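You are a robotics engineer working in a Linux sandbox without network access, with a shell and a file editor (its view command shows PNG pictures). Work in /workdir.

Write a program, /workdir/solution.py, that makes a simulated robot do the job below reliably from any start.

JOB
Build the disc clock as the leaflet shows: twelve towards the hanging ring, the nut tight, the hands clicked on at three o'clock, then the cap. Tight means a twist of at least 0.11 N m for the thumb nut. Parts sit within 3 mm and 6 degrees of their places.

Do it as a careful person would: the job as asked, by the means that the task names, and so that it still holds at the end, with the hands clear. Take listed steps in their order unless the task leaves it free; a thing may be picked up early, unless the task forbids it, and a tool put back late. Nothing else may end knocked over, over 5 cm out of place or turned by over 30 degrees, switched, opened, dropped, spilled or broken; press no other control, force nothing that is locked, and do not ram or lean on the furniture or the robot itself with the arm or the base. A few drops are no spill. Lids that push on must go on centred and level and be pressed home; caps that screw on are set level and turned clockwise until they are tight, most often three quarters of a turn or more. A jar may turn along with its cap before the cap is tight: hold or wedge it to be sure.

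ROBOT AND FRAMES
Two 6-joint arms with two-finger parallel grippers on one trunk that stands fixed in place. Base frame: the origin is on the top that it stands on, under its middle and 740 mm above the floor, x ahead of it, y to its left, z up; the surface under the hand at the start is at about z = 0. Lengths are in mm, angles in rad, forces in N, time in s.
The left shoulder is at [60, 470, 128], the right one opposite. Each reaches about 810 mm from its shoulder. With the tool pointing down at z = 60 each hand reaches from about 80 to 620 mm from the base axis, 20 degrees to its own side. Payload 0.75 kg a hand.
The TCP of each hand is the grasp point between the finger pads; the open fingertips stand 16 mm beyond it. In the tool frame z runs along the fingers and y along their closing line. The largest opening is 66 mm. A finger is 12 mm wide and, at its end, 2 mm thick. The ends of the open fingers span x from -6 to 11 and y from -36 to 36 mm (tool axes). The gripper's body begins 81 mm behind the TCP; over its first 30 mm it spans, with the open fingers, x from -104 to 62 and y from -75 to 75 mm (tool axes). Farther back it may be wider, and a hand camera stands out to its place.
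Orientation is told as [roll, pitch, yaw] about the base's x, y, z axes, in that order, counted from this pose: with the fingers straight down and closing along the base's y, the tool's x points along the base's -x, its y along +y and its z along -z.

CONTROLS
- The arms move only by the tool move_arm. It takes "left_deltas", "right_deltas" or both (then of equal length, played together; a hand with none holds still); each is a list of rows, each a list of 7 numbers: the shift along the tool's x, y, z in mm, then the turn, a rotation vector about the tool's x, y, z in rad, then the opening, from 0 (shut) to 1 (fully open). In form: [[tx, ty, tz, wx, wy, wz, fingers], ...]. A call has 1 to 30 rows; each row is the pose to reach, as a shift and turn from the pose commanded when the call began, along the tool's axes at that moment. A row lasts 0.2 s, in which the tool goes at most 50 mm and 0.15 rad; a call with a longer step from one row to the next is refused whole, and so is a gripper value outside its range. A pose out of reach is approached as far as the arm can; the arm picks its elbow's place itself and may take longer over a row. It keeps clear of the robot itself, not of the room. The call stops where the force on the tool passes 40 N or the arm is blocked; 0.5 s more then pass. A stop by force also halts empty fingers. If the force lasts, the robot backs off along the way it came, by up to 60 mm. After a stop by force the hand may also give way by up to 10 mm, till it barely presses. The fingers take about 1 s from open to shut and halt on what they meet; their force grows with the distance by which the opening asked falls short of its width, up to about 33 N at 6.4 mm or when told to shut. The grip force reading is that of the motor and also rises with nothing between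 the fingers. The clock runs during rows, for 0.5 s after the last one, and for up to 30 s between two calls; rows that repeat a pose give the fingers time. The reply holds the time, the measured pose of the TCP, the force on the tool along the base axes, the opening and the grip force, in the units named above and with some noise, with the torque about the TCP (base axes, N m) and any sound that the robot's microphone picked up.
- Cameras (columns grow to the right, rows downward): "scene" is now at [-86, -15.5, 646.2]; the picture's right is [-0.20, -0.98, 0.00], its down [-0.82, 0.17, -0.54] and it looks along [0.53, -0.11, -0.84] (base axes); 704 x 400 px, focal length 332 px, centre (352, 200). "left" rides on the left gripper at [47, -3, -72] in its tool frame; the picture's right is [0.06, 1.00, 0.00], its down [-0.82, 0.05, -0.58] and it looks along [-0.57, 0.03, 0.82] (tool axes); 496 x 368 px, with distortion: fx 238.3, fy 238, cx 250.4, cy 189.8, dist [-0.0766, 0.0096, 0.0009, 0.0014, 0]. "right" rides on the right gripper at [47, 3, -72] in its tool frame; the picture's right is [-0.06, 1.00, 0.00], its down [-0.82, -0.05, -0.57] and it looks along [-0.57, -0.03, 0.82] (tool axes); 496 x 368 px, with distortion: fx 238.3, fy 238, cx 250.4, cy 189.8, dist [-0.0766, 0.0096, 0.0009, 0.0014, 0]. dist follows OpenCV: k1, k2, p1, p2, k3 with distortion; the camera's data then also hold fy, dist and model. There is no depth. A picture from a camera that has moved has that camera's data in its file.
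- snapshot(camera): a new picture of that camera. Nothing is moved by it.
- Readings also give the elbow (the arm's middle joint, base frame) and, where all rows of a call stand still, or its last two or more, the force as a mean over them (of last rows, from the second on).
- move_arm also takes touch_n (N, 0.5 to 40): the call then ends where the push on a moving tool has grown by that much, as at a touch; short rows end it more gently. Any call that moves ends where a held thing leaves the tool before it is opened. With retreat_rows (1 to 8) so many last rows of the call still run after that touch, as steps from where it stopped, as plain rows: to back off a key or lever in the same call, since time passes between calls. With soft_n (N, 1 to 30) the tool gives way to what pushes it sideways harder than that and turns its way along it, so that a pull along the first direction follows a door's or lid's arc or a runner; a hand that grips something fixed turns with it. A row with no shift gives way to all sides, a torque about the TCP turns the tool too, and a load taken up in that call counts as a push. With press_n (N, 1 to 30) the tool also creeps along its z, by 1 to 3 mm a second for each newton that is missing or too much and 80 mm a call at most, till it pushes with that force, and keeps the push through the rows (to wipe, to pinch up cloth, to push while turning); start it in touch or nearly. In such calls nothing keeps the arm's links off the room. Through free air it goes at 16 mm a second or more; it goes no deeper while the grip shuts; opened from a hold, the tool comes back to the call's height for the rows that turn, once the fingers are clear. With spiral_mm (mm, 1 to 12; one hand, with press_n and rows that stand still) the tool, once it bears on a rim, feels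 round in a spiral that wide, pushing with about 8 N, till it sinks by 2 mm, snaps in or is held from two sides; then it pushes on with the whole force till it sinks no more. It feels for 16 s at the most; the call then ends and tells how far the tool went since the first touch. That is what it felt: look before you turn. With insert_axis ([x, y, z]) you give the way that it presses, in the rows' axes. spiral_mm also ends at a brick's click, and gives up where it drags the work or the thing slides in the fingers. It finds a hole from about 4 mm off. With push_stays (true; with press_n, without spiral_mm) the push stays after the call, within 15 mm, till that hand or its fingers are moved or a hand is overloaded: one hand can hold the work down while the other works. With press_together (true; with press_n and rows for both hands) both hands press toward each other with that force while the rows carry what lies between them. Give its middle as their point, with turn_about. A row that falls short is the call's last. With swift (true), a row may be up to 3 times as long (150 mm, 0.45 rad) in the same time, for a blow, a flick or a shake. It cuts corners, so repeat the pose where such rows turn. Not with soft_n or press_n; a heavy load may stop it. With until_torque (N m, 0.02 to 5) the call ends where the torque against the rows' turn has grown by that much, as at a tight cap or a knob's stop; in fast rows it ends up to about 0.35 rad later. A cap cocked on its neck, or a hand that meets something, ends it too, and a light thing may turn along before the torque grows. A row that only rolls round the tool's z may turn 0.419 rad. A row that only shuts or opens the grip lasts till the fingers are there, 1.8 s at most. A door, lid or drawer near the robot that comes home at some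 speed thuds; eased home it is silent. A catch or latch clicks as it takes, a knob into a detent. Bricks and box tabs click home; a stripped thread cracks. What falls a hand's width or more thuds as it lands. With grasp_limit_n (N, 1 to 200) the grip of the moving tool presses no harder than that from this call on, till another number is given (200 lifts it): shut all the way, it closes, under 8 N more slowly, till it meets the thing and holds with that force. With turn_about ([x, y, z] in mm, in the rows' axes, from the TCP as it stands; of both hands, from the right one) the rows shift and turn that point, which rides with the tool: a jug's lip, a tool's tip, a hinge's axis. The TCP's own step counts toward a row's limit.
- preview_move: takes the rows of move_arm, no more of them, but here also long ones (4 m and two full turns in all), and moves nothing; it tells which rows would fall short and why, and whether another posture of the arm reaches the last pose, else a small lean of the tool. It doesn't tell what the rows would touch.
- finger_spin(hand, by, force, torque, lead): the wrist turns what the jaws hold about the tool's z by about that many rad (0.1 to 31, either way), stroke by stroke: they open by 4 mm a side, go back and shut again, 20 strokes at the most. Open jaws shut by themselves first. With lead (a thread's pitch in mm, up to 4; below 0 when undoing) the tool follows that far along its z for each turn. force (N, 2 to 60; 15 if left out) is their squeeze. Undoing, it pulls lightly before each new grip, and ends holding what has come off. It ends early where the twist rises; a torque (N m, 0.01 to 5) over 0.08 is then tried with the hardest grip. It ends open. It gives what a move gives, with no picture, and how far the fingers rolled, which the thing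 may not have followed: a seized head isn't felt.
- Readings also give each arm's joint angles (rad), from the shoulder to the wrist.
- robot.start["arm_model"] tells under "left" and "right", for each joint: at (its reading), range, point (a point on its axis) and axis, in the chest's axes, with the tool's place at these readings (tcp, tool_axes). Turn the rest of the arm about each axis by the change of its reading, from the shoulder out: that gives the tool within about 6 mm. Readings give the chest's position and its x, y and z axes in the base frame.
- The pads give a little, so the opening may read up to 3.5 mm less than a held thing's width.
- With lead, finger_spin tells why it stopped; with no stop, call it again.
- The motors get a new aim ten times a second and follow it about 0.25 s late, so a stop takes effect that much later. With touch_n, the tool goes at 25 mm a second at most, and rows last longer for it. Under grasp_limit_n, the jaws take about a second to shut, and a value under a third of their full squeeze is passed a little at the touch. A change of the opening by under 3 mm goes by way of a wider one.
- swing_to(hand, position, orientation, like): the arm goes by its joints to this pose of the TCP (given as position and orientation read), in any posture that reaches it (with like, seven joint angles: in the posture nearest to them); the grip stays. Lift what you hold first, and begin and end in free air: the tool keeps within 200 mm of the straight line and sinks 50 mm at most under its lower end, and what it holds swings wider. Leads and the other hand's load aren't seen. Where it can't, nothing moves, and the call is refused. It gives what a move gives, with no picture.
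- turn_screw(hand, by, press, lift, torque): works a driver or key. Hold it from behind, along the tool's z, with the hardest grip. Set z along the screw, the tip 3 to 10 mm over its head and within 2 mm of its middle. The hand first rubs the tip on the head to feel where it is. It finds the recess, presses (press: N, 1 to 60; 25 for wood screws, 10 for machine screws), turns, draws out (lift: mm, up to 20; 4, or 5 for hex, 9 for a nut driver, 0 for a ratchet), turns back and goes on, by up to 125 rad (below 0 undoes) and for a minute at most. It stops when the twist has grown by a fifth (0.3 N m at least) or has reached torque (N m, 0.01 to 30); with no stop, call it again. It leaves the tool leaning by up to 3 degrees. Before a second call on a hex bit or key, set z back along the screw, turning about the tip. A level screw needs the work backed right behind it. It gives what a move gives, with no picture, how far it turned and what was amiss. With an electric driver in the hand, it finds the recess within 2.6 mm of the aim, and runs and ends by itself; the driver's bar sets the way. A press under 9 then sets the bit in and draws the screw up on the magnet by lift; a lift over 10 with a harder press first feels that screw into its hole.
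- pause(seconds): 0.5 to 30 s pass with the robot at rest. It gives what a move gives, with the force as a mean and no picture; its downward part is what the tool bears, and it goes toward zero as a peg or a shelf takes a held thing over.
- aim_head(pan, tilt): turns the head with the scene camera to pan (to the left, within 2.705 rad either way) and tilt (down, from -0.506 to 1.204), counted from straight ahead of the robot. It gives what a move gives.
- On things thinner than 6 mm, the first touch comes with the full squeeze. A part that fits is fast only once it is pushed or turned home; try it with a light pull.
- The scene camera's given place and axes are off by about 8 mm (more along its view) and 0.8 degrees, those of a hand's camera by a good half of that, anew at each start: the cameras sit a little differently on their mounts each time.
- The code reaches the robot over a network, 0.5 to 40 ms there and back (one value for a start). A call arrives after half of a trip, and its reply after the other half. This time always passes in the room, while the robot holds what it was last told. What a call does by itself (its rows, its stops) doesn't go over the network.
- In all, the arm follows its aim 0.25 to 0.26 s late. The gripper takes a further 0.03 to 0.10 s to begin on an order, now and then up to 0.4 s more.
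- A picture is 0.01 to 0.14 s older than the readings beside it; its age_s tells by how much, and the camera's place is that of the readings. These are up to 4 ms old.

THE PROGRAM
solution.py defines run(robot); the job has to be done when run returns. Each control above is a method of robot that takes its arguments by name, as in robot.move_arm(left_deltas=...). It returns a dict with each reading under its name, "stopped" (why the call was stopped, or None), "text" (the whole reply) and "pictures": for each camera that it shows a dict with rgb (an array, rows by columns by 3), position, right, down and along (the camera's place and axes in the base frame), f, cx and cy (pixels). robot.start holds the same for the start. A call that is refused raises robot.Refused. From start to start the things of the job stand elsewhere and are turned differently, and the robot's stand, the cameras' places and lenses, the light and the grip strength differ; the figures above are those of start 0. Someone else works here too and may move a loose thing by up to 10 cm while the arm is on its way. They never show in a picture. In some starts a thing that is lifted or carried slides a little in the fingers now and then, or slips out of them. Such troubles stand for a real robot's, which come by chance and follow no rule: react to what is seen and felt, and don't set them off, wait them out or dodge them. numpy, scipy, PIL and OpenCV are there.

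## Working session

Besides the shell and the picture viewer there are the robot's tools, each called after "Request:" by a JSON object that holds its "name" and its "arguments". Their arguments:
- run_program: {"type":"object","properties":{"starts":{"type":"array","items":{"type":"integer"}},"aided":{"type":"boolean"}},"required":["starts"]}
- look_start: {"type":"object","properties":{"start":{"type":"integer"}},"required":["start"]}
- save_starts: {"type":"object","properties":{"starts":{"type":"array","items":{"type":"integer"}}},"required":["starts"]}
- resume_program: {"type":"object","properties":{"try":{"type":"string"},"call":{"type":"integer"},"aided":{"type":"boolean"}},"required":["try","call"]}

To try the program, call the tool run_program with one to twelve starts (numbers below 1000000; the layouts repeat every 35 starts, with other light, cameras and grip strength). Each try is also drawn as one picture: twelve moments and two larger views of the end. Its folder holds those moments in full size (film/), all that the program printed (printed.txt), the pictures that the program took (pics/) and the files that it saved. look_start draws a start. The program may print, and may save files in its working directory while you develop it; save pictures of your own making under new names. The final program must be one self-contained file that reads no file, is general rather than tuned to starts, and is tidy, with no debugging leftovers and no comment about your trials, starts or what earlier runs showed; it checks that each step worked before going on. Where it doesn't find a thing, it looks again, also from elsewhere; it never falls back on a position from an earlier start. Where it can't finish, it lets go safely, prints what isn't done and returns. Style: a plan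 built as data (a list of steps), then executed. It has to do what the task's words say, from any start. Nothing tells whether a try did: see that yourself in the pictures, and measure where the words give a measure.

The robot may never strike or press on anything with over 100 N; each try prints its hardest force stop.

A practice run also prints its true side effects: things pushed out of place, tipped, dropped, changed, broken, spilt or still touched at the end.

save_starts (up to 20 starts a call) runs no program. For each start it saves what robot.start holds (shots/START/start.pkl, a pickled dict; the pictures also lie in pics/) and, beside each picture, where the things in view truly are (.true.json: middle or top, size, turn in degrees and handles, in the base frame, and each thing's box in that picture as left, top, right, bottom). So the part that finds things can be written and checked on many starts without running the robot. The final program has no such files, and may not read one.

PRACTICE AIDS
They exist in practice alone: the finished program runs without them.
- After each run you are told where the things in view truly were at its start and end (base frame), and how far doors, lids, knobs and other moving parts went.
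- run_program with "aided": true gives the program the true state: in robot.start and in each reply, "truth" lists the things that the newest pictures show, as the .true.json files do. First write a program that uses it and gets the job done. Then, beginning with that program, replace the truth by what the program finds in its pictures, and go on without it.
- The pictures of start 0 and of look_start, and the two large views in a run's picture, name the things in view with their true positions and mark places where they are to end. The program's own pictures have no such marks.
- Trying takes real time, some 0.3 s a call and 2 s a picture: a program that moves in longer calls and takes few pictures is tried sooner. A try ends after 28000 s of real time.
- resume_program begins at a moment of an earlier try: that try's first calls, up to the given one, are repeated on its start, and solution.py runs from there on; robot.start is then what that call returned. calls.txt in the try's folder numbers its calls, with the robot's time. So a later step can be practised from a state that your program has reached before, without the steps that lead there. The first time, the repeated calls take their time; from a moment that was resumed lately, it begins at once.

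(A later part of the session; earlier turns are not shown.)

```bash
cd /workdir && cat src/a_geometry.py src/b_picture.py
```

```text
"""Builds the disc clock with a two-armed robot.

The head camera tells roughly where things lie. The hand cameras fit outlines to
their pictures, which locates each part and at the same time calibrates the arms
against the plaque and the parts board. PLAN, at the end, lists the steps.
Lengths are in mm and angles in rad. A frame is a 4 x 4 matrix.
"""
from dataclasses import dataclass
from functools import cached_property

import cv2
import numpy as np
from scipy.spatial.transform import Rotation

DEG = np.pi / 180
UP = np.array([0.0, 0.0, 1.0])
FINGERS_DOWN = np.diag([-1.0, 1.0, -1.0])


class Trouble(Exception):
    """Something did not work out; the text says what."""


# ---------------------------------------------------------------- geometry

def turn(vector):
    return cv2.Rodrigues(np.asarray(vector, float))[0]


def turn_vector(matrix):
    return Rotation.from_matrix(matrix).as_rotvec()


def frame(position=(0, 0, 0), rotation=np.eye(3)):
    result = np.eye(4)
    result[:3, :3], result[:3, 3] = rotation, position
    return result


def level_frame(position, yaw=0.0):
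    return frame(position, turn(UP * yaw))


def tool_frame(position, yaw):
    """The frame of a tool that points straight down."""
    return frame(position, turn(UP * yaw) @ FINGERS_DOWN)


def inverse(a):
    return frame(-a[:3, :3].T @ a[:3, 3], a[:3, :3].T)


def placed(a, points):
    return np.asarray(points, float) @ a[:3, :3].T + a[:3, 3]


def shifted(a, shift):
    return frame(a[:3, 3] + shift, a[:3, :3])


def raised(a, height):
    """Frame a, lifted to this height if it is lower."""
    return shifted(a, UP * max(0.0, height - a[2, 3]))


def turned(a, angle):
    """Frame a, turned about its own z axis."""
    return a @ level_frame((0, 0, 0), angle)


def nudged(a, step):
    """Frame a, shifted by step[:3] and turned about its origin by step[3:]."""
    return frame(a[:3, 3] + step[:3], turn(step[3:]) @ a[:3, :3])


def difference(a, b):
    """The step that nudges frame a onto frame b."""
    return np.r_[b[:3, 3] - a[:3, 3], turn_vector(b[:3, :3] @ a[:3, :3].T)]


def length(vector):
    return float(np.linalg.norm(vector))


def apart(points, spot):
    """The distance from spot, seen from above."""
    return np.linalg.norm(np.asarray(points)[..., :2] - spot[:2], axis=-1)


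def unit(vectors):
    vectors = np.asarray(vectors, float)
    return vectors / np.maximum(np.linalg.norm(vectors, axis=-1, keepdims=True), 1e-9)


def wrapped(angle, period=2 * np.pi):
    return (angle + period / 2) % period - period / 2


def heading(a):
    """The direction of the frame's x axis, seen from above."""
    return float(np.arctan2(a[1, 0], a[0, 0]))


def tool_yaw(a):
    return float(np.arctan2(-a[1, 0], -a[0, 0]))


def lean(a):
    """The angle between the frame's z axis and the vertical."""
    return float(np.arccos(min(1.0, abs(a[2, 2]))))


def bearing(angle):
    return np.array([np.cos(angle), np.sin(angle), 0.0])


def circle(radius, count, centre=(0, 0), gap=0.0):
    """Points and outward normals of a circle, less a gap of that angle to each side of the x axis."""
    angles = gap + (np.arange(count) + 0.5) * 2 * (np.pi - gap) / count
    normals = np.c_[np.cos(angles), np.sin(angles)]
    return centre + radius * normals, normals


def blade(along, half_widths, spacing):
    """Points and outward normals of both sides of a shape that lies along the x axis."""
    x = np.arange(along[0] + 1.5, along[-1] - 2.5, spacing)
    y = np.interp(x, along, half_widths)
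    normals = unit(np.c_[-np.gradient(y, x), np.ones_like(x)])
    return np.r_[np.c_[x, y], np.c_[x, -y]], np.r_[normals, normals * [1, -1]]


def square(half, corner, spacing):
    """Points and outward normals of a square with round corners."""
    count = round(2 * (half - corner) / spacing)
    along = ((np.arange(count) + 0.5) / count * 2 - 1) * (half - corner)
    count = max(1, round(corner * np.pi / 2 / spacing))
    angles = (np.arange(count) + 0.5) / count * np.pi / 2
    arc = np.c_[np.cos(angles), np.sin(angles)]
    points = np.r_[np.c_[np.full_like(along, half), along], half - corner + corner * arc]
    normals = np.r_[np.tile([1.0, 0.0], (len(along), 1)), arc]
    quarters = [turn(UP * k * np.pi / 2)[:2, :2] for k in range(4)]
    return np.vstack([points @ q.T for q in quarters]), np.vstack([normals @ q.T for q in quarters])


def at_height(points, height):
    return np.c_[points, np.broadcast_to(height, len(points))]


# ---------------------------------------------------------------- pictures

FINGER_END = 16.0                    # how far the fingertips stand beyond the TCP
FINGER_FRONT, FINGER_BACK = 8.45, -1.5   # the ends of a fingertip along the tool's x


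def brightness(colours):
    return np.log(colours.mean(-1) + 8)


def darkness(colours):
    return -brightness(colours)


def purpleness(colours):
    return ((colours[..., 0] + colours[..., 2]) / 2 - colours[..., 1]) / (colours.mean(-1) + 10)


def warmth(colours):
    return (colours[..., 0] - colours[..., 2]) / (colours.mean(-1) + 10)


def coolness(colours):
    return -warmth(colours)


def paleness(colours):
    return np.log(colours.min(-1) + 15)


def yellowness(colours):
    return (colours[..., 1] - colours[..., 2]) / (colours.mean(-1) + 25)


def blueness(colours):
    return -yellowness(colours)


def redness(colours):
    return (colours[..., 0] - colours[..., 1] - np.abs(colours[..., 1] - colours[..., 2])) / (colours.mean(-1) + 25)


def red_tinge(colours):
    return np.minimum(redness(colours), 0.4)


class Picture:
    """A camera's picture with its lens. Its true frame, camera, is set by the survey."""

    def __init__(self, name, data, width=None):
        self.name, self.width = name, width
        self.rgb = np.asarray(data["rgb"], np.float32)
        self.focal = np.array([data["f"], data.get("fy", data["f"])])
        self.centre = np.array([data["cx"], data["cy"]])
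        self.distortion = np.array(data.get("dist", np.zeros(5)), float)
        axes = np.c_[data["right"], data["down"], data["along"]]
        self.read = frame(data["position"], Rotation.from_matrix(axes).as_matrix())
        self.camera = self.read
        self.tool = None
        self.clear = np.zeros(self.rgb.shape[:2], np.uint8)
        self.clear[3:-3, 3:-3] = 1

    def pixels(self, points):
        """Where points, given in the camera's frame, show in the picture."""
        depth = np.maximum(points[..., 2], 1e-3)
        x, y = points[..., 0] / depth, points[..., 1] / depth
        r2 = np.minimum(x * x + y * y, 2.6)
        k1, k2, p1, p2, k3 = self.distortion
        gain = 1 + r2 * (k1 + r2 * (k2 + r2 * k3))
        bent = np.stack([x * gain + 2 * p1 * x * y + p2 * (r2 + 2 * x * x),
                         y * gain + p1 * (r2 + 2 * y * y) + 2 * p2 * x * y], -1)
        return np.clip(bent * self.focal + self.centre, -2e4, 2e4)

    def project(self, points):
        """Where points, given in the base frame, show in the picture."""
        return self.pixels(placed(inverse(self.camera), points))

    def colours(self, pixels):
        pixels = np.asarray(pixels, np.float32)
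        grid = pixels if pixels.ndim == 3 else pixels[None]
        found = cv2.remap(self.rgb, grid, None, cv2.INTER_LINEAR, borderMode=cv2.BORDER_REPLICATE)
        return found if pixels.ndim == 3 else found[0]

    def shows(self, pixels):
        """Which pixels lie in the picture and are not hidden."""
        rows, columns = self.clear.shape
        index = np.rint(pixels).astype(int)
        return self.clear[np.clip(index[..., 1], 0, rows - 1), np.clip(index[..., 0], 0, columns - 1)] > 0

    def hide(self, polygon, margin=2):
        corners = [np.rint(polygon).astype(np.int32)]
        cv2.fillPoly(self.clear, corners, 0)
        cv2.polylines(self.clear, corners, True, 0, 2 * margin + 1)

    def hide_body(self, points):
        """Marks what a convex thing with these points, given in the base frame, covers."""
        points = placed(inverse(self.camera), points)
        points = points[points[:, 2] > 0.6 * np.linalg.norm(points[:, :2], axis=1)]
        if len(points) > 2:
            self.hide(cv2.convexHull(self.pixels(points).astype(np.float32))[:, 0])

    def hide_fingers(self, mount):
        """Marks what the fingers and their carriage cover; mount is the camera in the tool's frame."""
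        view = inverse(mount)
        for side in (-1, 1):
            front = np.array([FINGER_FRONT, side * self.width / 2, FINGER_END])
            back = np.array([FINGER_BACK, side * self.width / 2, FINGER_END])
            outer = front + [8.4, side * 20.7, -46.0]
            edge = self.pixels(placed(view, [outer + [0, side * 60, 0], outer, front, back,
                                             back + [-12.4, side * 2.1, -40.0]]))
            far = self.centre[0] + side * 900
            self.hide(np.r_[edge, [[edge[-1, 0], 600], [far, 600], [far, edge[0, 1]]]])

    @cached_property
    def edge_maps(self):
        """For each of twelve directions, from 0 to 1: how clearly the colour changes that way."""
        smooth = cv2.GaussianBlur(np.log(self.rgb + 20), (0, 0), 1.0)
        across, down = (cv2.Sobel(smooth, cv2.CV_32F, *order, scale=1 / 8) for order in ((1, 0), (0, 1)))
        slopes = np.array([np.linalg.norm(across * np.cos(angle) + down * np.sin(angle), axis=-1)
                           for angle in np.arange(12) * 15 * DEG], np.float32)
        return np.maximum(slopes - np.roll(slopes, 6, axis=0), 0) / (slopes + 0.03)

    def clutter(self, points):
        """From 0 to 1: how far edges show at these points. What is hidden counts as doubtful."""
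        pixels = self.project(points)
        columns, rows = np.clip(np.rint(pixels).astype(int), 0, np.array(self.clear.shape[::-1]) - 1).T
        return float(np.mean(np.where(self.shows(pixels), self.edge_maps[:, rows, columns].max(0), 0.35) ** 2))

    def trace(self, pixels, normals, quality, contrast, reach):
        """Follows each outward normal to where quality drops most or, with none, the colour changes most.

        Returns the edge's pixels, to a fraction, and which of them are good.
        """
        steps = np.arange(-reach - 3, reach + 3.01, 0.5)
        line = pixels[:, None] + normals[:, None] * steps[:, None]
        across = np.c_[-normals[:, 1], normals[:, 0]][:, None] * 0.8
        profile = (self.colours(line - across) + self.colours(line) + self.colours(line + across)) / 3
        value = quality(profile) if quality else np.log(profile + 20)
        drop = value[:, 2:-10] - value[:, 10:-2]
        drop = drop + 0.5 * (value[:, 4:-8] - value[:, 8:-4])
        if not quality:
            drop = np.linalg.norm(drop, axis=-1)
        seen = self.shows(line)
        drop[~(seen[:, 2:-10] & seen[:, 10:-2])] = 0
        best = (drop * (1 - 0.3 * (steps[6:-6] / reach) ** 2)).argmax(1)
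        each = np.arange(len(pixels))
        window = profile[each[:, None], best[:, None] + np.arange(1, 12)]
        inside, outside = window[:, :2].mean(1), window[:, -2:].mean(1)
        step = inside - outside
        share = ((window - outside[:, None]) * step[:, None]).sum(-1) / ((step * step).sum(-1)[:, None] + 1e-6)
        share = np.clip(share, -0.2, 1.2)
        offset = (share.sum(1) - (share[:, 0] + share[:, -1]) / 2) / 2 - 2.5
        good = (drop[each, best] > 1.3 * contrast) & (np.abs(offset) < 1.5)
        return pixels + normals * (steps[best + 6] + offset)[:, None], good


class Edge:
    """A stretch of outline: points and outward normals in a thing's own frame."""

    def __init__(self, points, normals, quality, contrast, noise=0.5, tangents=None):
        self.points = np.asarray(points, float).reshape(-1, 3)
        self.normals = np.asarray(normals, float).reshape(-1, 3)
        self.tangents = np.cross(UP, self.normals) if tangents is None else np.asarray(tangents, float)
        self.quality, self.contrast, self.noise = quality, contrast, noise

    def project(self, picture, view):
        """The points that show if view leads from the thing to the camera, their pixels and outward normals."""
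        points, axes = placed(view, self.points), view[:3, :3].T
        pixels = picture.pixels(points)
        along = unit(picture.pixels(points + 0.2 * self.tangents @ axes) - pixels)
        across = np.c_[-along[:, 1], along[:, 0]]
        across *= np.sign(((picture.pixels(points + 0.2 * self.normals @ axes) - pixels) * across).sum(1))[:, None]
        use = picture.shows(pixels) & (points[:, 2] > 20)
        return self.points[use], pixels[use], across[use]

    def find(self, picture, view, reach):
        """Looks for the edge within reach pixels of where view puts it."""
        self.used, self.found, self.across = self.project(picture, view)
        self.expected = len(self.used)
        if self.expected:
            found, good = picture.trace(self.found, self.across, self.quality, self.contrast, reach)
            self.used, self.found, self.across = self.used[good], found[good], self.across[good]

    def misses(self, picture, view):
        return ((picture.pixels(placed(view, self.used)) - self.found) * self.across).sum(1)


class Fit:
    """Adjusts parameters, from a guess and its covariance, until outlines lie on a picture's edges.

    views(x) gives, by name, each thing's frame in the camera's; outline(name, view) gives its edges.
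    """

    def __init__(self, picture, views, outline, guess, covariance, reaches):
        x, prior = guess.copy(), np.linalg.inv(covariance)
        nudges = np.diag(np.sqrt(np.diag(covariance)) * 1e-3)
        for reach in reaches:
            now = views(x)
            self.edges = [(name, edge) for name, view in now.items() for edge in outline(name, view)]
            for name, edge in self.edges:
                edge.find(picture, now[name], reach)
            noise = np.concatenate([np.full(len(edge.used), edge.noise) for _, edge in self.edges])
            start, misses = x.copy(), self.misses(picture, now)
            slopes = np.array([(self.misses(picture, views(x + d)) - misses) / d.sum() for d in nudges]).T
            for width in np.geomspace(reach, max(0.35, reach / 6), 6):
                left = misses + slopes @ (x - start)
                weights = 1 / (1 + (left / width) ** 2) ** 2 / (noise * max(1.0, reach / 3)) ** 2
                information = prior + slopes.T @ (slopes * weights[:, None])
                x = x - np.linalg.solve(information, prior @ (x - guess) + slopes.T @ (weights * left))
        self.x, self.covariance = x, np.linalg.inv(information)
        self.surprise = float((x - guess) @ prior @ (x - guess))
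        now = views(x)
        self.hits, self.expected = dict.fromkeys(now, 0), dict.fromkeys(now, 0)
        for name, edge in self.edges:
            self.hits[name] += int((np.abs(edge.misses(picture, now[name])) < 0.9).sum())
            self.expected[name] += edge.expected
        closeness = (1 / (1 + (self.misses(picture, now) / 0.5) ** 2)).sum() / max(sum(self.expected.values()), 25)
        self.merit = closeness - 0.01 * min(self.surprise, 15)

    def misses(self, picture, views):
        return np.concatenate([edge.misses(picture, views[name]) for name, edge in self.edges])

    def share(self, name):
        """The part of a thing's visible outline that was found in place."""
        return self.hits[name] / max(self.expected[name], 1)


class Wall:
    """An upright wall round a shape.

    From above, its edge is seen at height near where it faces the camera, else at height far.
    None leaves that side out.
    """

    def __init__(self, shape, near, far, quality=None, contrast=0.2, noise=0.6):
        (self.points, self.normals), (self.near, self.far) = shape, np.array([near, far], float)
        self.manner = quality, contrast, noise

    def edge(self, view):
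        eye = inverse(view)[:3, 3]
        facing = ((eye[:2] - self.points) * self.normals).sum(1) > 0
        use = np.r_[facing != (eye[2] < self.near), facing != (eye[2] > self.far)]
        points = np.r_[at_height(self.points, self.near), at_height(self.points, self.far)]
        use &= np.isfinite(points[:, 2])
        return Edge(points[use], np.tile(at_height(self.normals, 0), (2, 1))[use], *self.manner)


class Bore:
    """The mouth of a hole, at whichever end faces the camera."""

    def __init__(self, radius, height):
        self.shape, self.height = circle(radius, int(8 + 4 * radius)), height

    def edge(self, view):
        rise = unit(inverse(view)[:3, 3])[2]
        mouth = None if abs(rise) < 0.4 else self.height * (rise > 0)
        return Wall(self.shape, mouth, mouth).edge(view)


class Post:
    """The two flanks of an upright cylinder."""

    def __init__(self, radius, foot, top):
        self.radius, self.heights = radius, np.arange(foot, top, 1.0)

    def edge(self, view):
        flank = np.cross(UP, unit(inverse(view)[:3, 3] * [1, 1, 0]))
        normals = np.repeat([flank, -flank], len(self.heights), axis=0)
        points = self.radius * normals + np.tile(self.heights, 2)[:, None] * UP
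        return Edge(points, normals, None, 0.2, 0.6, tangents=np.tile(UP, (len(points), 1)))


class Shape:
    """What a thing looks like from close by: walls and posts in its own frame."""

    def __init__(self, *features):
        self.features = features

    def outline(self, view):
        return [feature.edge(view) for feature in self.features]

    def match(self, picture, eye, guesses, reach):
        """Slides the outline of each guess over the picture, by up to reach pixels across and down.

        Returns the frames so found, the best first. They are given like eye, the frame of the camera.
        """
        margin, room, found = max(reach), inverse(eye), []
        maps = np.pad(picture.edge_maps * picture.clear, ((0, 0), (margin, margin), (margin, margin)))
        for guess in guesses:
            edges = self.outline(room @ guess)
            total = np.zeros((2 * reach[1] + 1, 2 * reach[0] + 1))
            for edge in edges:
                _, pixels, across = edge.project(picture, room @ guess)
                ways = np.rint(np.arctan2(across[:, 1], across[:, 0]) / (15 * DEG)).astype(int) % 12
                for way, (column, row) in zip(ways, np.rint(pixels).astype(int) + margin - reach):
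                    total += maps[way, row:row + total.shape[0], column:column + total.shape[1]]
            row, column = np.unravel_index(total.argmax(), total.shape)
            spots = picture.pixels(placed(room, guess[:3, 3] + np.eye(3, k=-1)))
            shift = np.linalg.lstsq((spots[1:] - spots[0]).T, np.subtract([column, row], reach), rcond=1e-3)[0]
            found.append((total.max(), shifted(guess, np.r_[shift, 0])))
        return [guess for _, guess in sorted(found, key=lambda each: -each[0])]

    def fit(self, picture, eye, guesses, reach, doubt, tries=1, reaches=(4, 2, 2)):
        """Fits the thing's frame from the best matching guesses, with so much doubt in its shift and turn."""
        room, fits = inverse(eye), []
        for guess in self.match(picture, eye, guesses, reach)[:tries]:
            fit = Fit(picture, lambda x: {"thing": room @ nudged(guess, x)}, lambda name, view: self.outline(view),
                      np.zeros(6), np.diag(np.square(doubt)), reaches)
            fit.frame, fit.quality = nudged(guess, fit.x), fit.hits["thing"] / max(fit.expected["thing"], 25)
            fits.append(fit)
        return max(fits, key=lambda fit: fit.quality - 0.003 * fit.surprise)


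class Cue:
    """Pairs of spots to both sides of a shape's outline; inside, quality is higher by contrast or more."""

    def __init__(self, shape, heights, gaps, quality, contrast):
        points, normals = shape
        self.sides = [at_height(points + gap * normals, heights) for gap in (-gaps[0], gaps[1])]
        self.quality, self.contrast = quality, contrast

    def sample(self, picture, points):
        pixels = picture.project(points)
        return np.where(picture.shows(pixels), self.quality(picture.colours(pixels)), np.nan)

    def votes(self, inside, outside):
        return np.nan_to_num(np.clip((inside - outside) / self.contrast, -1, 1))


class Probe:
    """Finds a thing roughly by its colours, on a grid of cell mm. It looks the same when turned by period."""

    def __init__(self, cues, cell, period=0.0):
        self.cues, self.cell = cues, cell
        self.extent = max(np.linalg.norm(side[:, :2], axis=1).max() for cue in cues for side in cue.sides)
        self.yaws = np.linspace(0, period, int(period * self.extent / (2 * cell)) + 1, endpoint=False)

    def scores(self, picture, place):
        """For each cue, from -1 to 1: how well the thing shows at place."""
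        return [cue.votes(*(cue.sample(picture, placed(place, side)) for side in cue.sides)).mean()
                for cue in self.cues]

    def score(self, picture, place):
        return float(np.mean(self.scores(picture, place)))

    def search(self, picture, area, height, allowed=None, yaws=None, count=1):
        """The best scores and places at this height; area gives the lowest and the highest x and y."""
        pad = int(self.extent / self.cell) + 2
        rows, columns = (np.subtract(area[1], area[0]) / self.cell).astype(int) + 1
        grid = np.stack(np.meshgrid(area[0][0] + self.cell * np.arange(-pad, rows + pad),
                                    area[0][1] + self.cell * np.arange(-pad, columns + pad),
                                    [height], indexing="ij"), -1)[:, :, 0]
        views = {(cue, z): cue.sample(picture, grid + z * UP) for cue in self.cues for z in set(cue.sides[0][:, 2])}
        best, best_yaw = np.full((rows, columns), -1.0), np.zeros((rows, columns))
        for yaw in self.yaws if yaws is None else yaws:
            total = 0
            for cue in self.cues:
                cells = [pad + np.rint(side @ turn(UP * yaw)[:2].T / self.cell).astype(int) for side in cue.sides]
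                total += np.mean([cue.votes(*(views[cue, z][i:i + rows, j:j + columns] for i, j in pair))
                                  for z, *pair in zip(cue.sides[0][:, 2], *cells)], axis=0) / len(self.cues)
            total = cv2.blur(total, (3, 3))
            best_yaw[total > best] = yaw
            best = np.maximum(best, total)
        grid, found = grid[pad:-pad, pad:-pad], []
        if allowed:
            best[~allowed(grid)] = -1
        for _ in range(count):
            cell = np.unravel_index(best.argmax(), best.shape)
            found.append((float(best[cell]), level_frame(grid[cell], best_yaw[cell])))
            best[np.linalg.norm(grid - grid[cell], axis=-1) < self.extent] = -1
        return found
```

```bash
cd /workdir && cat src/c_survey.py src/d_arm.py
```

```text
# ---------------------------------------------------------------- calibration

JOINTS = [0, 1, 3, 4, 5, 6]          # the readings list seven joints, of which the third is fixed
PLAQUE_HALF, PLAQUE_TOP = 74.7, 20.0
BOARD_HALF, BOARD_TOP = 104.8, 9.0
LANDMARKS = {
    "plaque": (square(PLAQUE_HALF, 22.0, 4.0), PLAQUE_TOP, purpleness, 0.12),
    "board": (square(BOARD_HALF, 5.0, 5.0), BOARD_TOP, warmth, 0.14),
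}


def read_tool(reply, side):
    orientation = Rotation.from_euler("xyz", reply[side + "_orientation"]).as_matrix()
    return frame(reply[side + "_position"], orientation @ FINGERS_DOWN)


class Chain:
    """An arm's kinematics, as its motors see them."""

    def __init__(self, start, side):
        model = start["arm_model"][side]
        chest = frame(start["chest position"], np.array(start["chest axes"]).T)
        self.zero = np.array(model["at"])[JOINTS]
        self.limits = np.array(model["range"])[JOINTS]
        self.points = placed(chest, np.array(model["point"])[JOINTS])
        self.axes = unit(np.array(model["axis"])[JOINTS] @ chest[:3, :3].T)
        self.tool = chest @ frame(model["tcp"], Rotation.from_matrix(np.array(model["tool_axes"]).T).as_matrix())
        self.shoulder = self.points[1]

    def links(self, joints):
        """How each link has moved since the model's posture."""
        moved, result = np.eye(4), []
        for axis, point, angle in zip(self.axes, self.points, joints - self.zero):
            rotation = turn(axis * angle)
            moved = moved @ frame(point - rotation @ point, rotation)
            result.append(moved)
        return np.array(result)

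    def forward(self, joints):
        return self.links(joints)[-1] @ self.tool

    def jacobian(self, joints):
        """The tool's frame, and how it shifts and turns with each joint."""
        links = self.links(joints)
        tool = links[-1] @ self.tool
        axes = np.einsum("nij,nj->ni", links[:, :3, :3], self.axes)
        points = np.einsum("nij,nj->ni", links[:, :3, :3], self.points) + links[:, :3, 3]
        return tool, np.r_[np.cross(axes, tool[:3, 3] - points).T, axes.T]

    def solve(self, goal, joints):
        """The posture near joints that comes closest to goal."""
        weights = np.repeat([1.0, 300.0], 3)
        for _ in range(40):
            tool, slopes = self.jacobian(joints)
            error, slopes = difference(tool, goal) * weights, slopes * weights[:, None]
            if length(error) < 0.005:
                break
            step = np.linalg.solve(slopes.T @ slopes + (1 + 10 * length(error)) * np.eye(6), slopes.T @ error)
            joints = joints + step * min(1.0, 0.4 / max(np.abs(step).max(), 1e-9))
            joints[2] = max(joints[2], 0.2)
        return joints


class Survey:
    """A Kalman filter over all that links the readings to the room.

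    For each arm it holds six joint offsets, two sags and the hand camera's shift and turn on its
    mount; for the head camera its shift and turn; for plaque and board their x, y and heading.
    """

    ARM_DOUBT = np.r_[np.array([0.7, 1, 1, 2, 2, 2.5, 0.7, 0.7]) * DEG, [4.0] * 3, [0.4 * DEG] * 3]
    BLOCKS = {"left": ARM_DOUBT, "right": ARM_DOUBT, "scene": np.repeat([7.0, 0.8 * DEG], 3),
              "plaque": np.ones(3), "board": np.ones(3)}

    def __init__(self, start):
        ends = np.cumsum([len(doubt) for doubt in self.BLOCKS.values()])
        self.index = {name: np.arange(end - len(doubt), end) for (name, doubt), end in zip(self.BLOCKS.items(), ends)}
        self.x = np.zeros(ends[-1])
        self.covariance = np.diag(np.concatenate(list(self.BLOCKS.values())) ** 2)
        self.chains = {side: Chain(start, side) for side in ("left", "right")}
        self.given_mounts = {side: inverse(read_tool(start, side)) @ Picture(side, start["pictures"][side]).read
                             for side in self.chains}
        self.last_joints = {side: chain.zero for side, chain in self.chains.items()}
        self.known, self.mounted = set(), set()     # the landmarks that are found, the cameras that are measured

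    def offsets(self, side, joints, x=None):
        """How far the links stand from what the motors read."""
        own = (self.x if x is None else x)[self.index[side]]
        levers = self.chains[side].jacobian(joints)[1][2, 1:3] / [400, 300]
        return own[:6] + np.r_[0, own[6:8] * levers, 0, 0, 0]

    def tool(self, side, joints, x=None):
        return self.chains[side].forward(joints + self.offsets(side, joints, x))

    def joints_for(self, side, goal, near):
        true = self.chains[side].solve(goal, near + self.offsets(side, near))
        return true - self.offsets(side, true - self.offsets(side, true))

    def mount(self, side, x=None):
        return nudged(self.given_mounts[side], (self.x if x is None else x)[self.index[side]][8:])

    def place(self, name, x=None):
        own = (self.x if x is None else x)[self.index[name]]
        return level_frame([own[0], own[1], 0], own[2])

    def camera(self, picture, x=None):
        if picture.name == "scene":
            return nudged(picture.read, (self.x if x is None else x)[self.index["scene"]])
        return self.tool(picture.name, picture.joints, x) @ self.mount(picture.name, x)

    def loosen(self, name, doubt):
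        index = self.index[name][:len(doubt)]
        self.covariance[index, index] += np.square(doubt)

    def reset(self, name, place, shift_doubt, turn_doubt):
        """Takes a landmark to be about at place, whatever was known of it."""
        index = self.index[name]
        self.x[index] = place[0, 3], place[1, 3], heading(place)
        self.covariance[index], self.covariance[:, index] = 0, 0
        self.loosen(name, [shift_doubt, shift_doubt, turn_doubt])
        self.known.add(name)

    def fit(self, picture, index, views, outline, reaches):
        """Fits the states at index to the picture, without taking the result over."""
        def whole(part):
            x = self.x.copy()
            x[index] = part
            return x
        return Fit(picture, lambda part: views(whole(part)), outline, self.x[index],
                   self.covariance[np.ix_(index, index)], reaches)

    def accept(self, index, fit):
        before = self.covariance[np.ix_(index, index)]
        gain = np.linalg.solve(before, self.covariance[index]).T
        self.x = self.x + gain @ (fit.x - self.x[index])
        self.covariance = self.covariance + gain @ (fit.covariance - before) @ gain.T
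        self.covariance = (self.covariance + self.covariance.T) / 2

    def register(self, picture, joints=None):
        """Gives the picture its frames as far as they are known."""
        if joints is not None:
            side = picture.name
            picture.joints = self.chains[side].solve(picture.read @ inverse(self.given_mounts[side]), joints)
            picture.tool = self.tool(side, picture.joints)
            picture.hide_fingers(self.mount(side))
        picture.camera = self.camera(picture)

    def measure_fingers(self, picture):
        """Finds where the camera sits from the fingertips in its picture."""
        side = picture.name
        edges = []
        for sign in (-1, 1):
            front = np.array([FINGER_FRONT, sign * picture.width / 2, FINGER_END])
            back = np.array([FINGER_BACK, sign * picture.width / 2, FINGER_END])
            for origin, end, normal, spots in (
                    (front, back, [0, -sign, 0], np.linspace(0.2, 0.8, 10)),
                    (front, front + [1.82, sign * 4.49, -10], [1, 0, 0], np.linspace(0.4, 1.4, 10)),
                    (back, back + [-3.1, sign * 0.53, -10], [0, -sign, 0], np.linspace(0.2, 1.2, 10))):
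                edges.append(Edge(origin + spots[:, None] * (end - origin), [normal] * 10, darkness, 0.25,
                                  tangents=[unit(end - origin)] * 10))
        index = self.index[side][8:]
        fit = self.fit(picture, index, lambda x: {"fingers": inverse(self.mount(side, x))},
                       lambda name, view: edges, (30, 16, 8, 4, 2, 2))
        if fit.share("fingers") > 0.75:
            self.accept(index, fit)
            self.mounted.add(side)

    def sight_landmarks(self, picture):
        """Corrects everything by the landmarks in the picture. Returns those that were not in place."""
        if picture.name != "scene":
            travelled = length((picture.joints - self.last_joints[picture.name])[:5])
            self.last_joints[picture.name] = picture.joints
            self.loosen(picture.name, np.full(6, (0.02 + 0.1 * min(travelled, 1.0) ** 0.5) * DEG))

        def outline(name, view):
            shape, top, quality, contrast = LANDMARKS[name]
            return [Wall(shape, 0 if picture.name == "scene" else None, top, quality, contrast, 0.8).edge(view)]

        names, doubted, missing = sorted(self.known), [], []
        while names:
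            index = np.concatenate([self.index[name] for name in [picture.name] + names])

            def views(x):
                room = inverse(self.camera(picture, x))
                return {name: room @ self.place(name, x) for name in names}
            fit = self.fit(picture, index, views, outline, self.reaches(picture, index, views))
            worst = min(names, key=lambda name: fit.share(name) if fit.hits[name] >= 10 else 0)
            if fit.share(worst) > 0.45 and fit.hits[worst] >= 10:
                self.accept(index, fit)
                break
            if fit.expected[worst] >= 40 and worst not in doubted:
                doubted.append(worst)
                self.loosen(worst, [6, 6, 4 * DEG])
            else:
                names.remove(worst)
                missing += [worst] * (worst in doubted)
        picture.landmarks = {name: fit.hits[name] for name in names}
        picture.camera = self.camera(picture)
        if picture.name != "scene":
            picture.tool = self.tool(picture.name, picture.joints)
        return missing

    def reaches(self, picture, index, views):
        """Search widths in pixels, from what the present doubt calls for down to the finest."""
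        root = np.linalg.cholesky(self.covariance[np.ix_(index, index)])
        corners = np.array([[a, b, 10.0] for a in (-70, 70) for b in (-70, 70)])

        def spots(x):
            return np.concatenate([placed(view, corners) for view in views(x).values()])
        middle, spread = spots(self.x), 0
        for column in root.T:
            x = self.x.copy()
            x[index] += column
            spread = spread + ((spots(x) - middle) ** 2).sum(1)
        widest = 3 * np.median(np.sqrt(spread) / np.linalg.norm(middle, axis=1)) * picture.focal[0]
        return [reach for reach in (40, 24, 14) if reach < 1.7 * widest] + [8, 4, 2, 2]


# ---------------------------------------------------------------- arms

FULL_OPENING, FULL_SQUEEZE = 66.0, 200
PLAY = np.array([0.3, 0.7, 0.45, 0.15, 0.15, 0.25]) * DEG   # how far a joint trails its aim by friction
STIFFNESS = np.array([43, 265, 227, 10, 37, 10.4]) * 1e3    # N mm per rad
DETOUR = np.array([1.0, -1.5, -1.5, 1.5, 1.5, 0.0]) * DEG   # where a repeatable approach starts from
SHOULDER, WRIST = np.eye(6)[[1, 5]]


class Link:
    """The robot's controls. It counts the snaps of fits that are made and the pops of those that come undone."""

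    def __init__(self, robot):
        self.robot, self.start = robot, robot.start
        self.snaps = self.pops = 0

    def call(self, control, **arguments):
        try:
            reply = getattr(self.robot, control)(**arguments)
        except self.robot.Refused as refusal:
            raise Trouble(f"{control} was refused ({refusal})") from refusal
        heard = str(reply.get("heard"))
        self.snaps += heard.count("snap")
        self.pops += heard.count("pop")
        return reply

    def snapshot(self, camera):
        return self.call("snapshot", camera=camera)["pictures"][camera]


class Arm:
    """Moves one arm to frames in the room, allowing for its sag and its friction.

    joints is the posture that the motors read; aim is the posture that they are taken to be told,
    and lead is the share of it that makes up for friction.
    load is the part that the hand carries, if any, and held is that part's frame in the tool's.
    """

    def __init__(self, link, survey, side):
        self.link, self.survey, self.side = link, survey, side
        self.chain = survey.chains[side]
        self.opening, self.load, self.held = FULL_OPENING, None, None
        self.read(link.start)
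        self.aim, self.lead = self.at_ease(), np.zeros(6)

    def read(self, reply):
        side = self.side
        self.joints = self.chain.solve(read_tool(reply, side), np.array(reply[side + "_joint angles"])[JOINTS])
        self.width = reply[side + "_gripper_width"]
        self.push_back = reply.get(side + "_mean force", reply[side + "_ft_force"])[2]

    @property
    def tool(self):
        return self.survey.tool(self.side, self.joints)

    def levers(self, joints):
        """How the TCP shifts with each joint."""
        return self.chain.jacobian(joints)[1][:3]

    def sag(self, joints):
        return np.r_[0, self.levers(joints)[2, 1:3] * [1.15 / 500, 0.2 / 300], 0, 0, 0] * DEG

    def at_ease(self):
        """The aim at which the arm rests where it is."""
        return self.joints + self.sag(self.joints)

    def serves(self, points):
        """Which spots are within reach, on the side of the arm's base where the work is."""
        away = points - self.chain.shoulder
        inwards = np.arctan2(-np.sign(self.chain.shoulder[1]) * away[..., 1], away[..., 0])
        return (apart(points, self.chain.shoulder) < 590) & (inwards > -0.45) & (inwards < 2.1)

    def posture(self, goal):
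        """The readings at which the tool is at goal, or None if it is out of reach."""
        away = goal[:3, 3] - self.chain.shoulder
        waist = np.arctan2(away[1], away[0])
        sense = np.sign(self.chain.axes[0, 2])
        near = np.array([sense * waist, 0, 1.6, 0, 1.6, sense * wrapped(waist - tool_yaw(goal))])
        joints = self.survey.joints_for(self.side, goal, near)
        joints[5] = wrapped(joints[5])
        inside = np.all((joints > self.chain.limits[:, 0] + 0.05) & (joints < self.chain.limits[:, 1] - 0.05))
        return joints if inside and length((self.survey.tool(self.side, joints) - goal)[:3, 3]) < 0.5 else None

    def reach(self, goal, above=0.0):
        """The posture for goal, lifted by the shoulder alone, which follows short steps best."""
        joints = self.posture(goal)
        if joints is None:
            raise Trouble(f"the {self.side} hand cannot reach {goal[:3, 3].round()}")
        return joints + SHOULDER * above / self.levers(joints)[2, 1]

    def frame_at(self, position, roll):
        """The tool pointing down at position, with the wrist at about this roll."""
        away = np.subtract(position, self.chain.shoulder)
        return tool_frame(position, np.arctan2(away[1], away[0]) - roll * np.sign(self.chain.axes[0, 2]))

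    def play(self, rows, aim, **options):
        """One call of move_arm, which should end at aim. Returns why it stopped, or None."""
        rows = [[*map(float, row), self.opening / FULL_OPENING] for row in rows]
        reply = self.link.call("move_arm", **{self.side + "_deltas": rows}, **options)
        self.read(reply)
        stopped = reply["stopped"] or next((value for key, value in reply.items() if "out of reach" in key), None)
        self.aim, self.lead = (self.at_ease(), np.zeros(6)) if stopped else (aim, self.lead)
        return stopped

    def send(self, aims, **options):
        origin = inverse(self.chain.forward(self.aim))
        steps = [origin @ self.chain.forward(aim) for aim in aims]
        return self.play([[*step[:3, 3], *turn_vector(step[:3, :3])] for step in steps], aims[-1], **options)

    def follow(self, postures, hold=2, trust=0.6):
        """Leads the joints through postures. trust is how far the outcome corrects the believed aim."""
        before, aims = self.joints, [self.aim]
        moved = np.abs(np.array(postures) - before).max(0) > 0.5 * DEG
        for joints in postures:
            self.lead = np.clip(self.lead + 3 * (joints - before), -PLAY, PLAY)
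            last, aim = aims[-1], joints + self.sag(joints) + self.lead
            step = difference(self.chain.forward(last), self.chain.forward(aim))
            count = int(max(length(step[:3]) / 45, length(step[3:]) / 0.14)) + 1
            aims += [last + (aim - last) * (k + 1) / count for k in range(count)]
            before = joints
        aims = aims[1:] + aims[-1:] * hold
        for first in range(0, len(aims), 30):
            stopped = self.send(aims[first:first + 30])
            if stopped:
                raise Trouble(f"the {self.side} arm was stopped ({stopped})")
        self.aim = self.aim + trust * moved * (self.joints - postures[-1])

    def line(self, goal, step, joints):
        """Postures that take the tool straight from joints to goal, by about step mm a row."""
        start, change = self.survey.tool(self.side, joints)[:3, 3], self.reach(goal) - joints
        turning = max(abs(change[0] - change[5]) + length(change[3:5]) / 2, abs(change[0]))
        count = int(max(length(goal[:3, 3] - start) / step, turning / 0.11)) + 1
        postures = []
        for share in np.arange(1, count + 1) / count:
            near = joints + share * change
            between = frame(start + share * (goal[:3, 3] - start), self.survey.tool(self.side, near)[:3, :3])
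            postures.append(self.survey.joints_for(self.side, between, near))
        return postures

    def go(self, goal, step):
        """A short, straight move, which may touch something."""
        self.follow(self.line(goal, step, self.joints), trust=0)

    def land(self, end, point, tolerance, tries):
        """Comes to a posture from the same side again and again, till point on the tool is on its spot.

        Then all joints but the shoulder are eased, so that they stay where they are.
        """
        spot = placed(self.survey.tool(self.side, end), point)
        for attempt in range(tries):
            self.follow([end + DETOUR * share for share in (0.6, 1, 1, 0.75, 0.5, 0.25, 0)], 2, 1 / (attempt + 1.5))
            if apart(placed(self.tool, point), spot) < tolerance:
                break
        self.lead = self.lead * SHOULDER
        self.glide(np.where(SHOULDER, self.aim, self.at_ease()))

    def glide(self, aim, rows=1):
        return self.send([self.aim + (aim - self.aim) * min(1, (k + 1) / rows) for k in range(rows + 2)])

    def creep(self, change, rows=1):
        """Asks for this change of posture, whatever the joints have done so far."""
        before, self.lead = self.lead, np.clip(self.lead + 1.5 * change, -PLAY, PLAY)
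        return self.glide(self.aim + change + self.lead - before, rows)

    def come_down(self, goal, height):
        """Lands this high over goal and then comes down to it, without overshooting."""
        hover = self.reach(goal @ frame((0, 0, -height)))
        self.land(hover, FINGER_END * UP, 1.0, 3)
        self.creep(self.reach(goal, above=3.0) - hover, int(height / 4))
        for _ in range(4):
            rest = (self.tool - goal)[2, 3]
            if rest < 0.8 or self.push_back > 5:
                break
            self.creep(self.reach(goal) - self.reach(goal, above=min(rest, 3.0)))
        self.push(0)

    def push(self, force):
        """Sets the aims so that the tool, where it stands, presses down with this force. 0 lets the arm rest."""
        give = -force * self.levers(self.joints)[2] / STIFFNESS
        self.lead = np.clip(give, -PLAY, PLAY)
        return self.glide(self.at_ease() + give + self.lead, 3)

    def wiggle(self, error, size):
        """Scans with forearm and wrist round where the tool would be without error, till it sinks. The push stays."""
        levers = self.levers(self.joints)[:2, 3:5]
        middle = self.joints[3:5] - np.linalg.solve(levers, error[:2])
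        swing = size * np.array([2, 1]) / np.linalg.norm(levers, axis=0) + 0.3 * DEG
        aims, self.lead[3:5] = np.tile(self.aim, (30, 1)), 0
        aims[:, 3:5] = middle + swing * np.sin(np.outer(np.minimum(np.arange(1, 31) / 28, 1), [2, 9]) * np.pi)
        height, snaps = self.tool[2, 3], self.link.snaps
        for stretch in np.split(aims, 5):
            self.send(list(stretch))
            if self.tool[2, 3] < height - 1.5 or self.link.snaps > snaps:
                self.glide(np.r_[self.aim[:3], self.joints[3:5], self.aim[5]])
                return

    def roll(self, angle, step=0.4, **options):
        """Turns the wrist alone, clockwise as seen from above. Returns why it stopped, or None."""
        count = int(abs(angle) / step) + 1
        rows = [[0, 0, 0, 0, 0, angle * min(1, (k + 1) / count)] for k in range(count + 2)]
        return self.play(rows, self.aim - WRIST * angle * np.sign(self.chain.axes[5, 2]), **options)

    def grip(self, opening, squeeze=FULL_SQUEEZE):
        self.opening = float(min(opening, FULL_OPENING))
        self.send([self.aim] * 3, grasp_limit_n=squeeze)

    def look(self):
        picture = Picture(self.side, self.link.snapshot(self.side), self.width)
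        self.survey.register(picture, self.joints)
        return picture
```

```bash
cd /workdir && cat src/e_parts.py src/f_room.py
```

```text
# ---------------------------------------------------------------- the parts

PAD_MIDDLE = 3.0                     # where along the tool's x a part is held
SPINDLE_TIP = 73.0
DIAL_RADIUS, DIAL_FACE = 60.0, 38.2
STUDS = [50 * bearing(k * np.pi / 2) for k in range(4)]     # the red one, at twelve, comes first
HOUR_BLADE = [7.5, 25, 36], [2.4, 5, 0]
MINUTE_BLADE = [7.5, 38, 55], [2.3, 3.6, 0]


@dataclass(eq=False)
class Part:
    """A part of the clock. Its frame lies in its underside, on its hole, with x along its blade or to twelve."""

    name: str
    shape: Shape
    probe: Probe
    grips: list                      # frames of the tool in the part's frame
    width: float                     # between the fingers
    radius: float
    height: float
    seat: float                      # the height of its underside in the finished clock
    proof: tuple                     # the least share of its outline and the least scores that show it there
    period: float = 0.0              # the turn after which it is the same again; 0 if it is round
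    direction: float = 0.0           # of its x axis, counted from the ring
    entry: float = SPINDLE_TIP       # the height at which it first meets the work
    droop: float = 0.0               # by which it may tip onto its blade when it lies on something flat
    rest: float = 0.0                # the height of the stand on which it may lie
    clicks: bool = False             # whether it snaps into its place
    straddle: float = 0.0            # the opening at which the fingertips can press on its top
    step: float = 2.5                # by which it is lowered
    slack: float = 4.0               # how far above its seat it may seem to be once it is put on
    hand: str = "right"

    @property
    def extent(self):
        return self.probe.extent - 5


def grip(tips, degrees, spot=(0, 0, 0), along=PAD_MIDDLE):
    """The tool over spot, with its fingertips at height tips."""
    return tool_frame(spot + UP * (tips + FINGER_END), degrees * DEG) @ frame((-along, 0, 0))


def pitched(tool, angle):
    """The tool, leant about the line between its fingertips."""
    tips = frame((PAD_MIDDLE, 0, FINGER_END))
    return tool @ tips @ frame((0, 0, 0), turn((0, angle, 0))) @ inverse(tips)


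def all_round(tips, along=PAD_MIDDLE):
    return [grip(tips, degrees, along=along) for degrees in range(0, 360, 15)]


def clock_hand(name, outline, bore, quality, contrast, seat, direction):
    return Part(
        name, Shape(Wall(circle(7.45, 28, gap=0.5), 0.3, 8), Wall(blade(*outline, 1.5), 7.3, 8), Bore(bore, 8)),
        Probe([Cue(circle(7.5, 6, gap=0.8), 7, (2.5, 5), quality, contrast),
               Cue(blade(*outline, 6), 8, (2.5, 5), quality, contrast)], 2.0, 2 * np.pi),
        [grip(2.5, degrees) for degrees in (0, 180, -20, 20, 160, 200)], width=15, radius=7.5, height=8,
        seat=seat, proof=(0.5, 0.3, 0.62), period=2 * np.pi, direction=direction, droop=7.3 / (outline[0][-1] - 7.5),
        rest=17, clicks=True, straddle=9, slack=6)


MOVEMENT = Part(
    "movement", Shape(Wall(square(27.75, 3, 3), None, 15), Post(4.0, 22, 38), Post(2.75, 41, 48), Post(1.6, 51, 59),
                      Wall(circle(4, 16), 17, None), Wall(circle(2.75, 14), 39, None), Wall(circle(1.6, 10), 48, 60)),
    Probe([Cue(square(28, 3, 11), 8, (7, 9), darkness, 0.6)], 4.0, np.pi / 2),
    [grip(6.0, degrees) for degrees in range(0, 360, 90)], width=56, radius=34, height=16,
    seat=12, proof=(0.5, 0.62), period=np.pi / 2, entry=PLAQUE_TOP, clicks=True, straddle=34, slack=5)
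SPACER = Part(
    "spacer", Shape(Wall(circle(16, 48), 0.8, 8.1), Bore(4.45, 9)),
    Probe([Cue(circle(16, 16), 4, (5, 6), darkness, 0.45)], 2.5),
    all_round(2.0), width=32, radius=16, height=8, seat=29, proof=(0.46,), straddle=20)
DIAL = Part(
    "dial", Shape(Wall(circle(DIAL_RADIUS, 100), 0, 1.2),
                  *[Wall(circle(5.3, 16, stud[:2]), 1.2, 10.5) for stud in STUDS]),
    Probe([Cue(circle(DIAL_RADIUS, 24), 0, (4, 7), darkness, 0.5),
           Cue(circle(5.3, 8, STUDS[0][:2]), 8, (3, 5), redness, 0.3)], 2.5, 2 * np.pi),
    [grip(3.2, 90 * k + side, stud) for k, stud in enumerate(STUDS) for side in (-90, 90)],
    width=10.6, radius=DIAL_RADIUS, height=11, seat=37, proof=(0.45,), period=2 * np.pi, direction=3.2 * DEG,
    rest=29.5, straddle=50, hand="left")
WASHER = Part(
    "washer", Shape(Wall(circle(12.4, 40), 0.2, 2, yellowness, 0.12), Wall(circle(4.4, 24), 2, 0.3, blueness, 0.12)),
    Probe([Cue(circle(12.5, 12), 2, (3.5, 4.5), yellowness, 0.3)], 2.0),
    all_round(-3.5), width=25, radius=12.5, height=2, seat=DIAL_FACE, proof=(0.35, 0.55), rest=17, step=1.6)
NUT = Part(
    "nut", Shape(Wall(circle(11.75, 40), 9.3, 9.3), Bore(4.25, 9.3)),
    Probe([Cue(circle(12, 12), 8, (3.5, 5), coolness, 0.25), Cue(circle(4, 8), 9, (3.5, 4.5), darkness, 0.4)], 1.5),
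    all_round(2.0, along=2.0), width=23.5, radius=12, height=9.3, seat=40.2, proof=(0.6, -0.5), slack=13)
HOUR_HAND = clock_hand("hour hand", HOUR_BLADE, 2.9, paleness, 0.4, seat=51, direction=-np.pi / 2)
MINUTE_HAND = clock_hand("minute hand", MINUTE_BLADE, 1.9, yellowness, 0.25, seat=60, direction=0)
CAP = Part(
    "cap", Shape(Wall(circle(6.45, 100), 0.2, None, red_tinge, 0.15, noise=1.5)),
    Probe([Cue(circle(6.5, 10), 7, (3, 6), redness, 0.3)], 2.0),
    all_round(3.0), width=13, radius=6.5, height=11.5, seat=69.3, proof=(0.45, 0.5), clicks=True)


# ---------------------------------------------------------------- the room

TABLE = (-40, -560), (480, 420)      # the lowest and the highest x and y at which things are looked for
FAR_SIDE = (250, -300), (560, 300)   # the same for the leaflet
SIDE_LIMIT = 545.0                   # farther to the left, an upper arm that leans back may meet the wall
UPPER_ARM = 300.0
LEAFLET_FOOT, LEAFLET_HALF, LEAFLET_TOP = 96.0, 210.0, 265.0
RING = np.array([81.0, 0.0, 0.0])
HAND_POINTS = np.array([[x, side * y, z] for side in (-1, 1) for x, y, z in (
    (3, 36, 16), (5, 58, -30), (-20, 75, -81), (20, 75, -81), (42, 42, -81), (62, 12, -81), (62, 12, -125),
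    (-45, 45, -81), (-75, 15, -81), (-104, 12, -81), (-104, 30, -81), (-104, 30, -125))], float)
RAIL_POINTS = HAND_POINTS[np.abs(HAND_POINTS[:, 1]) == 75]


def leaflet_cue():
    """The front of the tent card: its foot and the lower parts of its two sides."""
    rise = np.arange(20, 160, 30.0)
    back = LEAFLET_FOOT * (rise / LEAFLET_TOP - 1)
    points = [(-LEAFLET_FOOT, y) for y in np.linspace(-200, 200, 14)] + [
        (x, side * LEAFLET_HALF) for side in (-1, 1) for x in back]
    normals = [(-1, 0)] * 14 + [(0, side) for side in (-1, 1) for _ in back]
    return Cue((np.array(points), np.array(normals)), np.r_[np.zeros(14), rise, rise], (5, 7), brightness, 0.12)


def ring_cue():
    """The outer side of the hanging ring, which stands clear of the plaque."""
    points, normals = circle(10, 14, RING[:2])
    outer = normals[:, 0] > 0.2
    return Cue((points[outer], normals[outer]), 8, (0, 7), yellowness, 0.25)


PROBES = {
    "plaque": Probe([Cue(square(PLAQUE_HALF, 22, 18), 12, (8, 10), purpleness, 0.12)], 4.0, np.pi / 2),
    "board": Probe([Cue(square(BOARD_HALF, 5, 25), 6, (8, 8), warmth, 0.15)], 4.0, np.pi / 2),
    "leaflet": Probe([leaflet_cue()], 3.0),
    "ring": Probe([ring_cue()], 2.0),
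}


class Room:
    """What is known of the table: where its fixtures are, what is built and what is in the way."""

    def __init__(self, link, survey):
        self.link, self.survey = link, survey
        self.head = self.leaflet = None
        self.built = set()
        self.skew = 0.0              # by which the hands are turned to suit the dial as it has come to lie

    @property
    def plaque(self):
        return self.survey.place("plaque")

    def seat(self, part):
        """The part's frame in the finished clock."""
        return self.plaque @ level_frame(UP * part.seat, part.direction + self.skew * (part.seat > NUT.seat))

    def glance(self, pan=0.0, tilt=1.12):
        """A picture of the head camera, with the leaflet and what is printed on it hidden."""
        if self.head != (pan, tilt):
            self.link.call("aim_head", pan=pan, tilt=tilt)
            self.survey.loosen("scene", np.repeat([3.0, 0.3 * DEG], 3))
            self.head = pan, tilt
        picture = Picture("scene", self.link.snapshot("scene"))
        self.survey.register(picture)
        if self.leaflet is None:
            (score, place), = PROBES["leaflet"].search(picture, FAR_SIDE, 0, yaws=np.arange(-0.3, 0.31, 0.03))
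            self.leaflet = place if score > 0.62 else None
        self.hide_leaflet(picture)
        return picture

    def hide_leaflet(self, picture):
        if self.leaflet is not None:
            along, up = (grid.ravel() for grid in np.meshgrid(np.linspace(-1, 1, 22), np.linspace(0, 1, 14)))
            face = np.c_[LEAFLET_FOOT * (up - 1), LEAFLET_HALF * along, LEAFLET_TOP * up]
            picture.hide_body(placed(self.leaflet, face))

    def hide_work(self, picture):
        """Hides the dial or the movement, once it is on the plaque."""
        if self.built:
            radius, height = (DIAL_RADIUS, DIAL_FACE) if DIAL in self.built else (MOVEMENT.radius + 4, SPACER.seat)
            picture.hide_body(placed(self.plaque, at_height(circle(radius, 24)[0], height)))

    def find_landmark(self, name, picture):
        """Looks for plaque or board all over the picture. Of the ways round, the nearest to the known one is taken."""
        (score, place), = PROBES[name].search(picture, TABLE, 0)
        if score > 0.6:
            before = heading(self.survey.place(name))
            nearest = before + wrapped(heading(place) - before, np.pi / 2)
            self.survey.reset(name, level_frame(place[:3, 3], nearest), 15, 4 * DEG)
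        return score > 0.6

    def ring_scores(self, picture):
        return np.array([PROBES["ring"].score(picture, turned(self.plaque, k * np.pi / 2)) for k in range(4)])

    def ground(self, points):
        """The height of what lies under the points."""
        def within(name, half):
            return np.abs(placed(inverse(self.survey.place(name)), points)[..., :2]).max(-1) < half
        height = np.maximum(within("board", BOARD_HALF) * BOARD_TOP, within("plaque", PLAQUE_HALF) * PLAQUE_TOP)
        if DIAL in self.built:
            return np.where(apart(points, self.plaque[:3, 3]) < DIAL_RADIUS, DIAL_FACE, height)
        if MOVEMENT in self.built:
            return np.where(within("plaque", MOVEMENT.width / 2), MOVEMENT.seat + MOVEMENT.height, height)
        return height

    def may_lie(self, points):
        """Where a loose part can be, as against things that look like one."""
        taken = [((0, 0, 0), 60), (placed(self.plaque, RING), 13)]
        taken += [(chain.shoulder, 105) for chain in self.survey.chains.values()]
        if self.built:
            taken.append((self.plaque[:3, 3], 14 if SPACER in self.built else 30))
        if DIAL in self.built:
            taken += [(stud, 10) for stud in placed(self.seat(DIAL), STUDS)]
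        return np.all([apart(points, np.array(spot)) > radius for spot, radius in taken], axis=0)

    def resting(self, part, place):
        """The ways in which the part can lie at about this place: flat, on its stand or against the board's edge."""
        spot, yaw = place[:3, 3] * [1, 1, 0], heading(place)
        around = spot + at_height(circle(5, 8)[0], 0)
        heights = set(self.ground(around).tolist())
        ways = [level_frame(spot + height * UP, yaw) @ frame(UP * part.radius * droop, turn((0, droop, 0)))
                for height in heights for droop in {0, part.droop}]
        if part.rest and (part is DIAL or BOARD_TOP in heights):
            ways.append(level_frame(spot + part.rest * UP, yaw))
        board = self.survey.place("board")
        own = placed(inverse(board), spot)
        beyond = own - np.clip(own, 5 - BOARD_HALF, BOARD_HALF - 5)
        if 0 < length(beyond) < part.radius + 8 and part is not DIAL:
            axis, tilt = np.cross(UP, board[:3, :3] @ unit(beyond)), 0.3
            for _ in range(4):
                tilt = np.arctan2(BOARD_TOP, max(length(beyond) - 7, 0) + part.radius * np.cos(tilt))
            ways += [nudged(level_frame(spot, yaw), np.r_[UP * part.radius * np.sin(angle), axis * angle])
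                     for angle in tilt * np.array([0.7, 0.85, 1, 1.2])]
        return ways

    def gaps(self, arm, joints):
        """The room that the hand leaves to the head's pole, its own base and the leaflet, and the elbow to the wall."""
        tool, shoulder = self.survey.tool(arm.side, joints), arm.chain.shoulder
        points, rail = placed(tool, HAND_POINTS), placed(tool, RAIL_POINTS)
        base = min(apart(points, shoulder).min() - 60, np.maximum(apart(rail, shoulder) - 100, rail[:, 2] - 160).min())
        leaflet = np.inf
        if self.leaflet is not None:
            x, y, z = placed(inverse(self.leaflet), points).T
            front = unit([LEAFLET_TOP, LEAFLET_FOOT]) @ [-x - LEAFLET_FOOT, z]
            leaflet = np.max([front, np.abs(y) - LEAFLET_HALF, z - LEAFLET_TOP], axis=0).min()
        elbow = shoulder[1] + UPPER_ARM * np.sin(joints[1]) * np.sin(joints[0]) * np.sign(arm.chain.axes[0, 2])
        return np.array([apart(points, np.zeros(2)).min() - 28, base, min(leaflet, 99), SIDE_LIMIT - elbow])

    def strain(self, arm, goal, roll=0.0):
        """How awkward it is for the arm to stand at goal, if its wrist should be at about this roll."""
        joints = arm.posture(goal)
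        if joints is None:
            return np.inf
        *hand, elbow = np.maximum(30 - self.gaps(arm, joints), 0)
        return 0.05 * max(hand) ** 2 + 0.3 * elbow + abs(joints[5] - roll) + 30 * max(0, abs(joints[5]) - 2.75)
```

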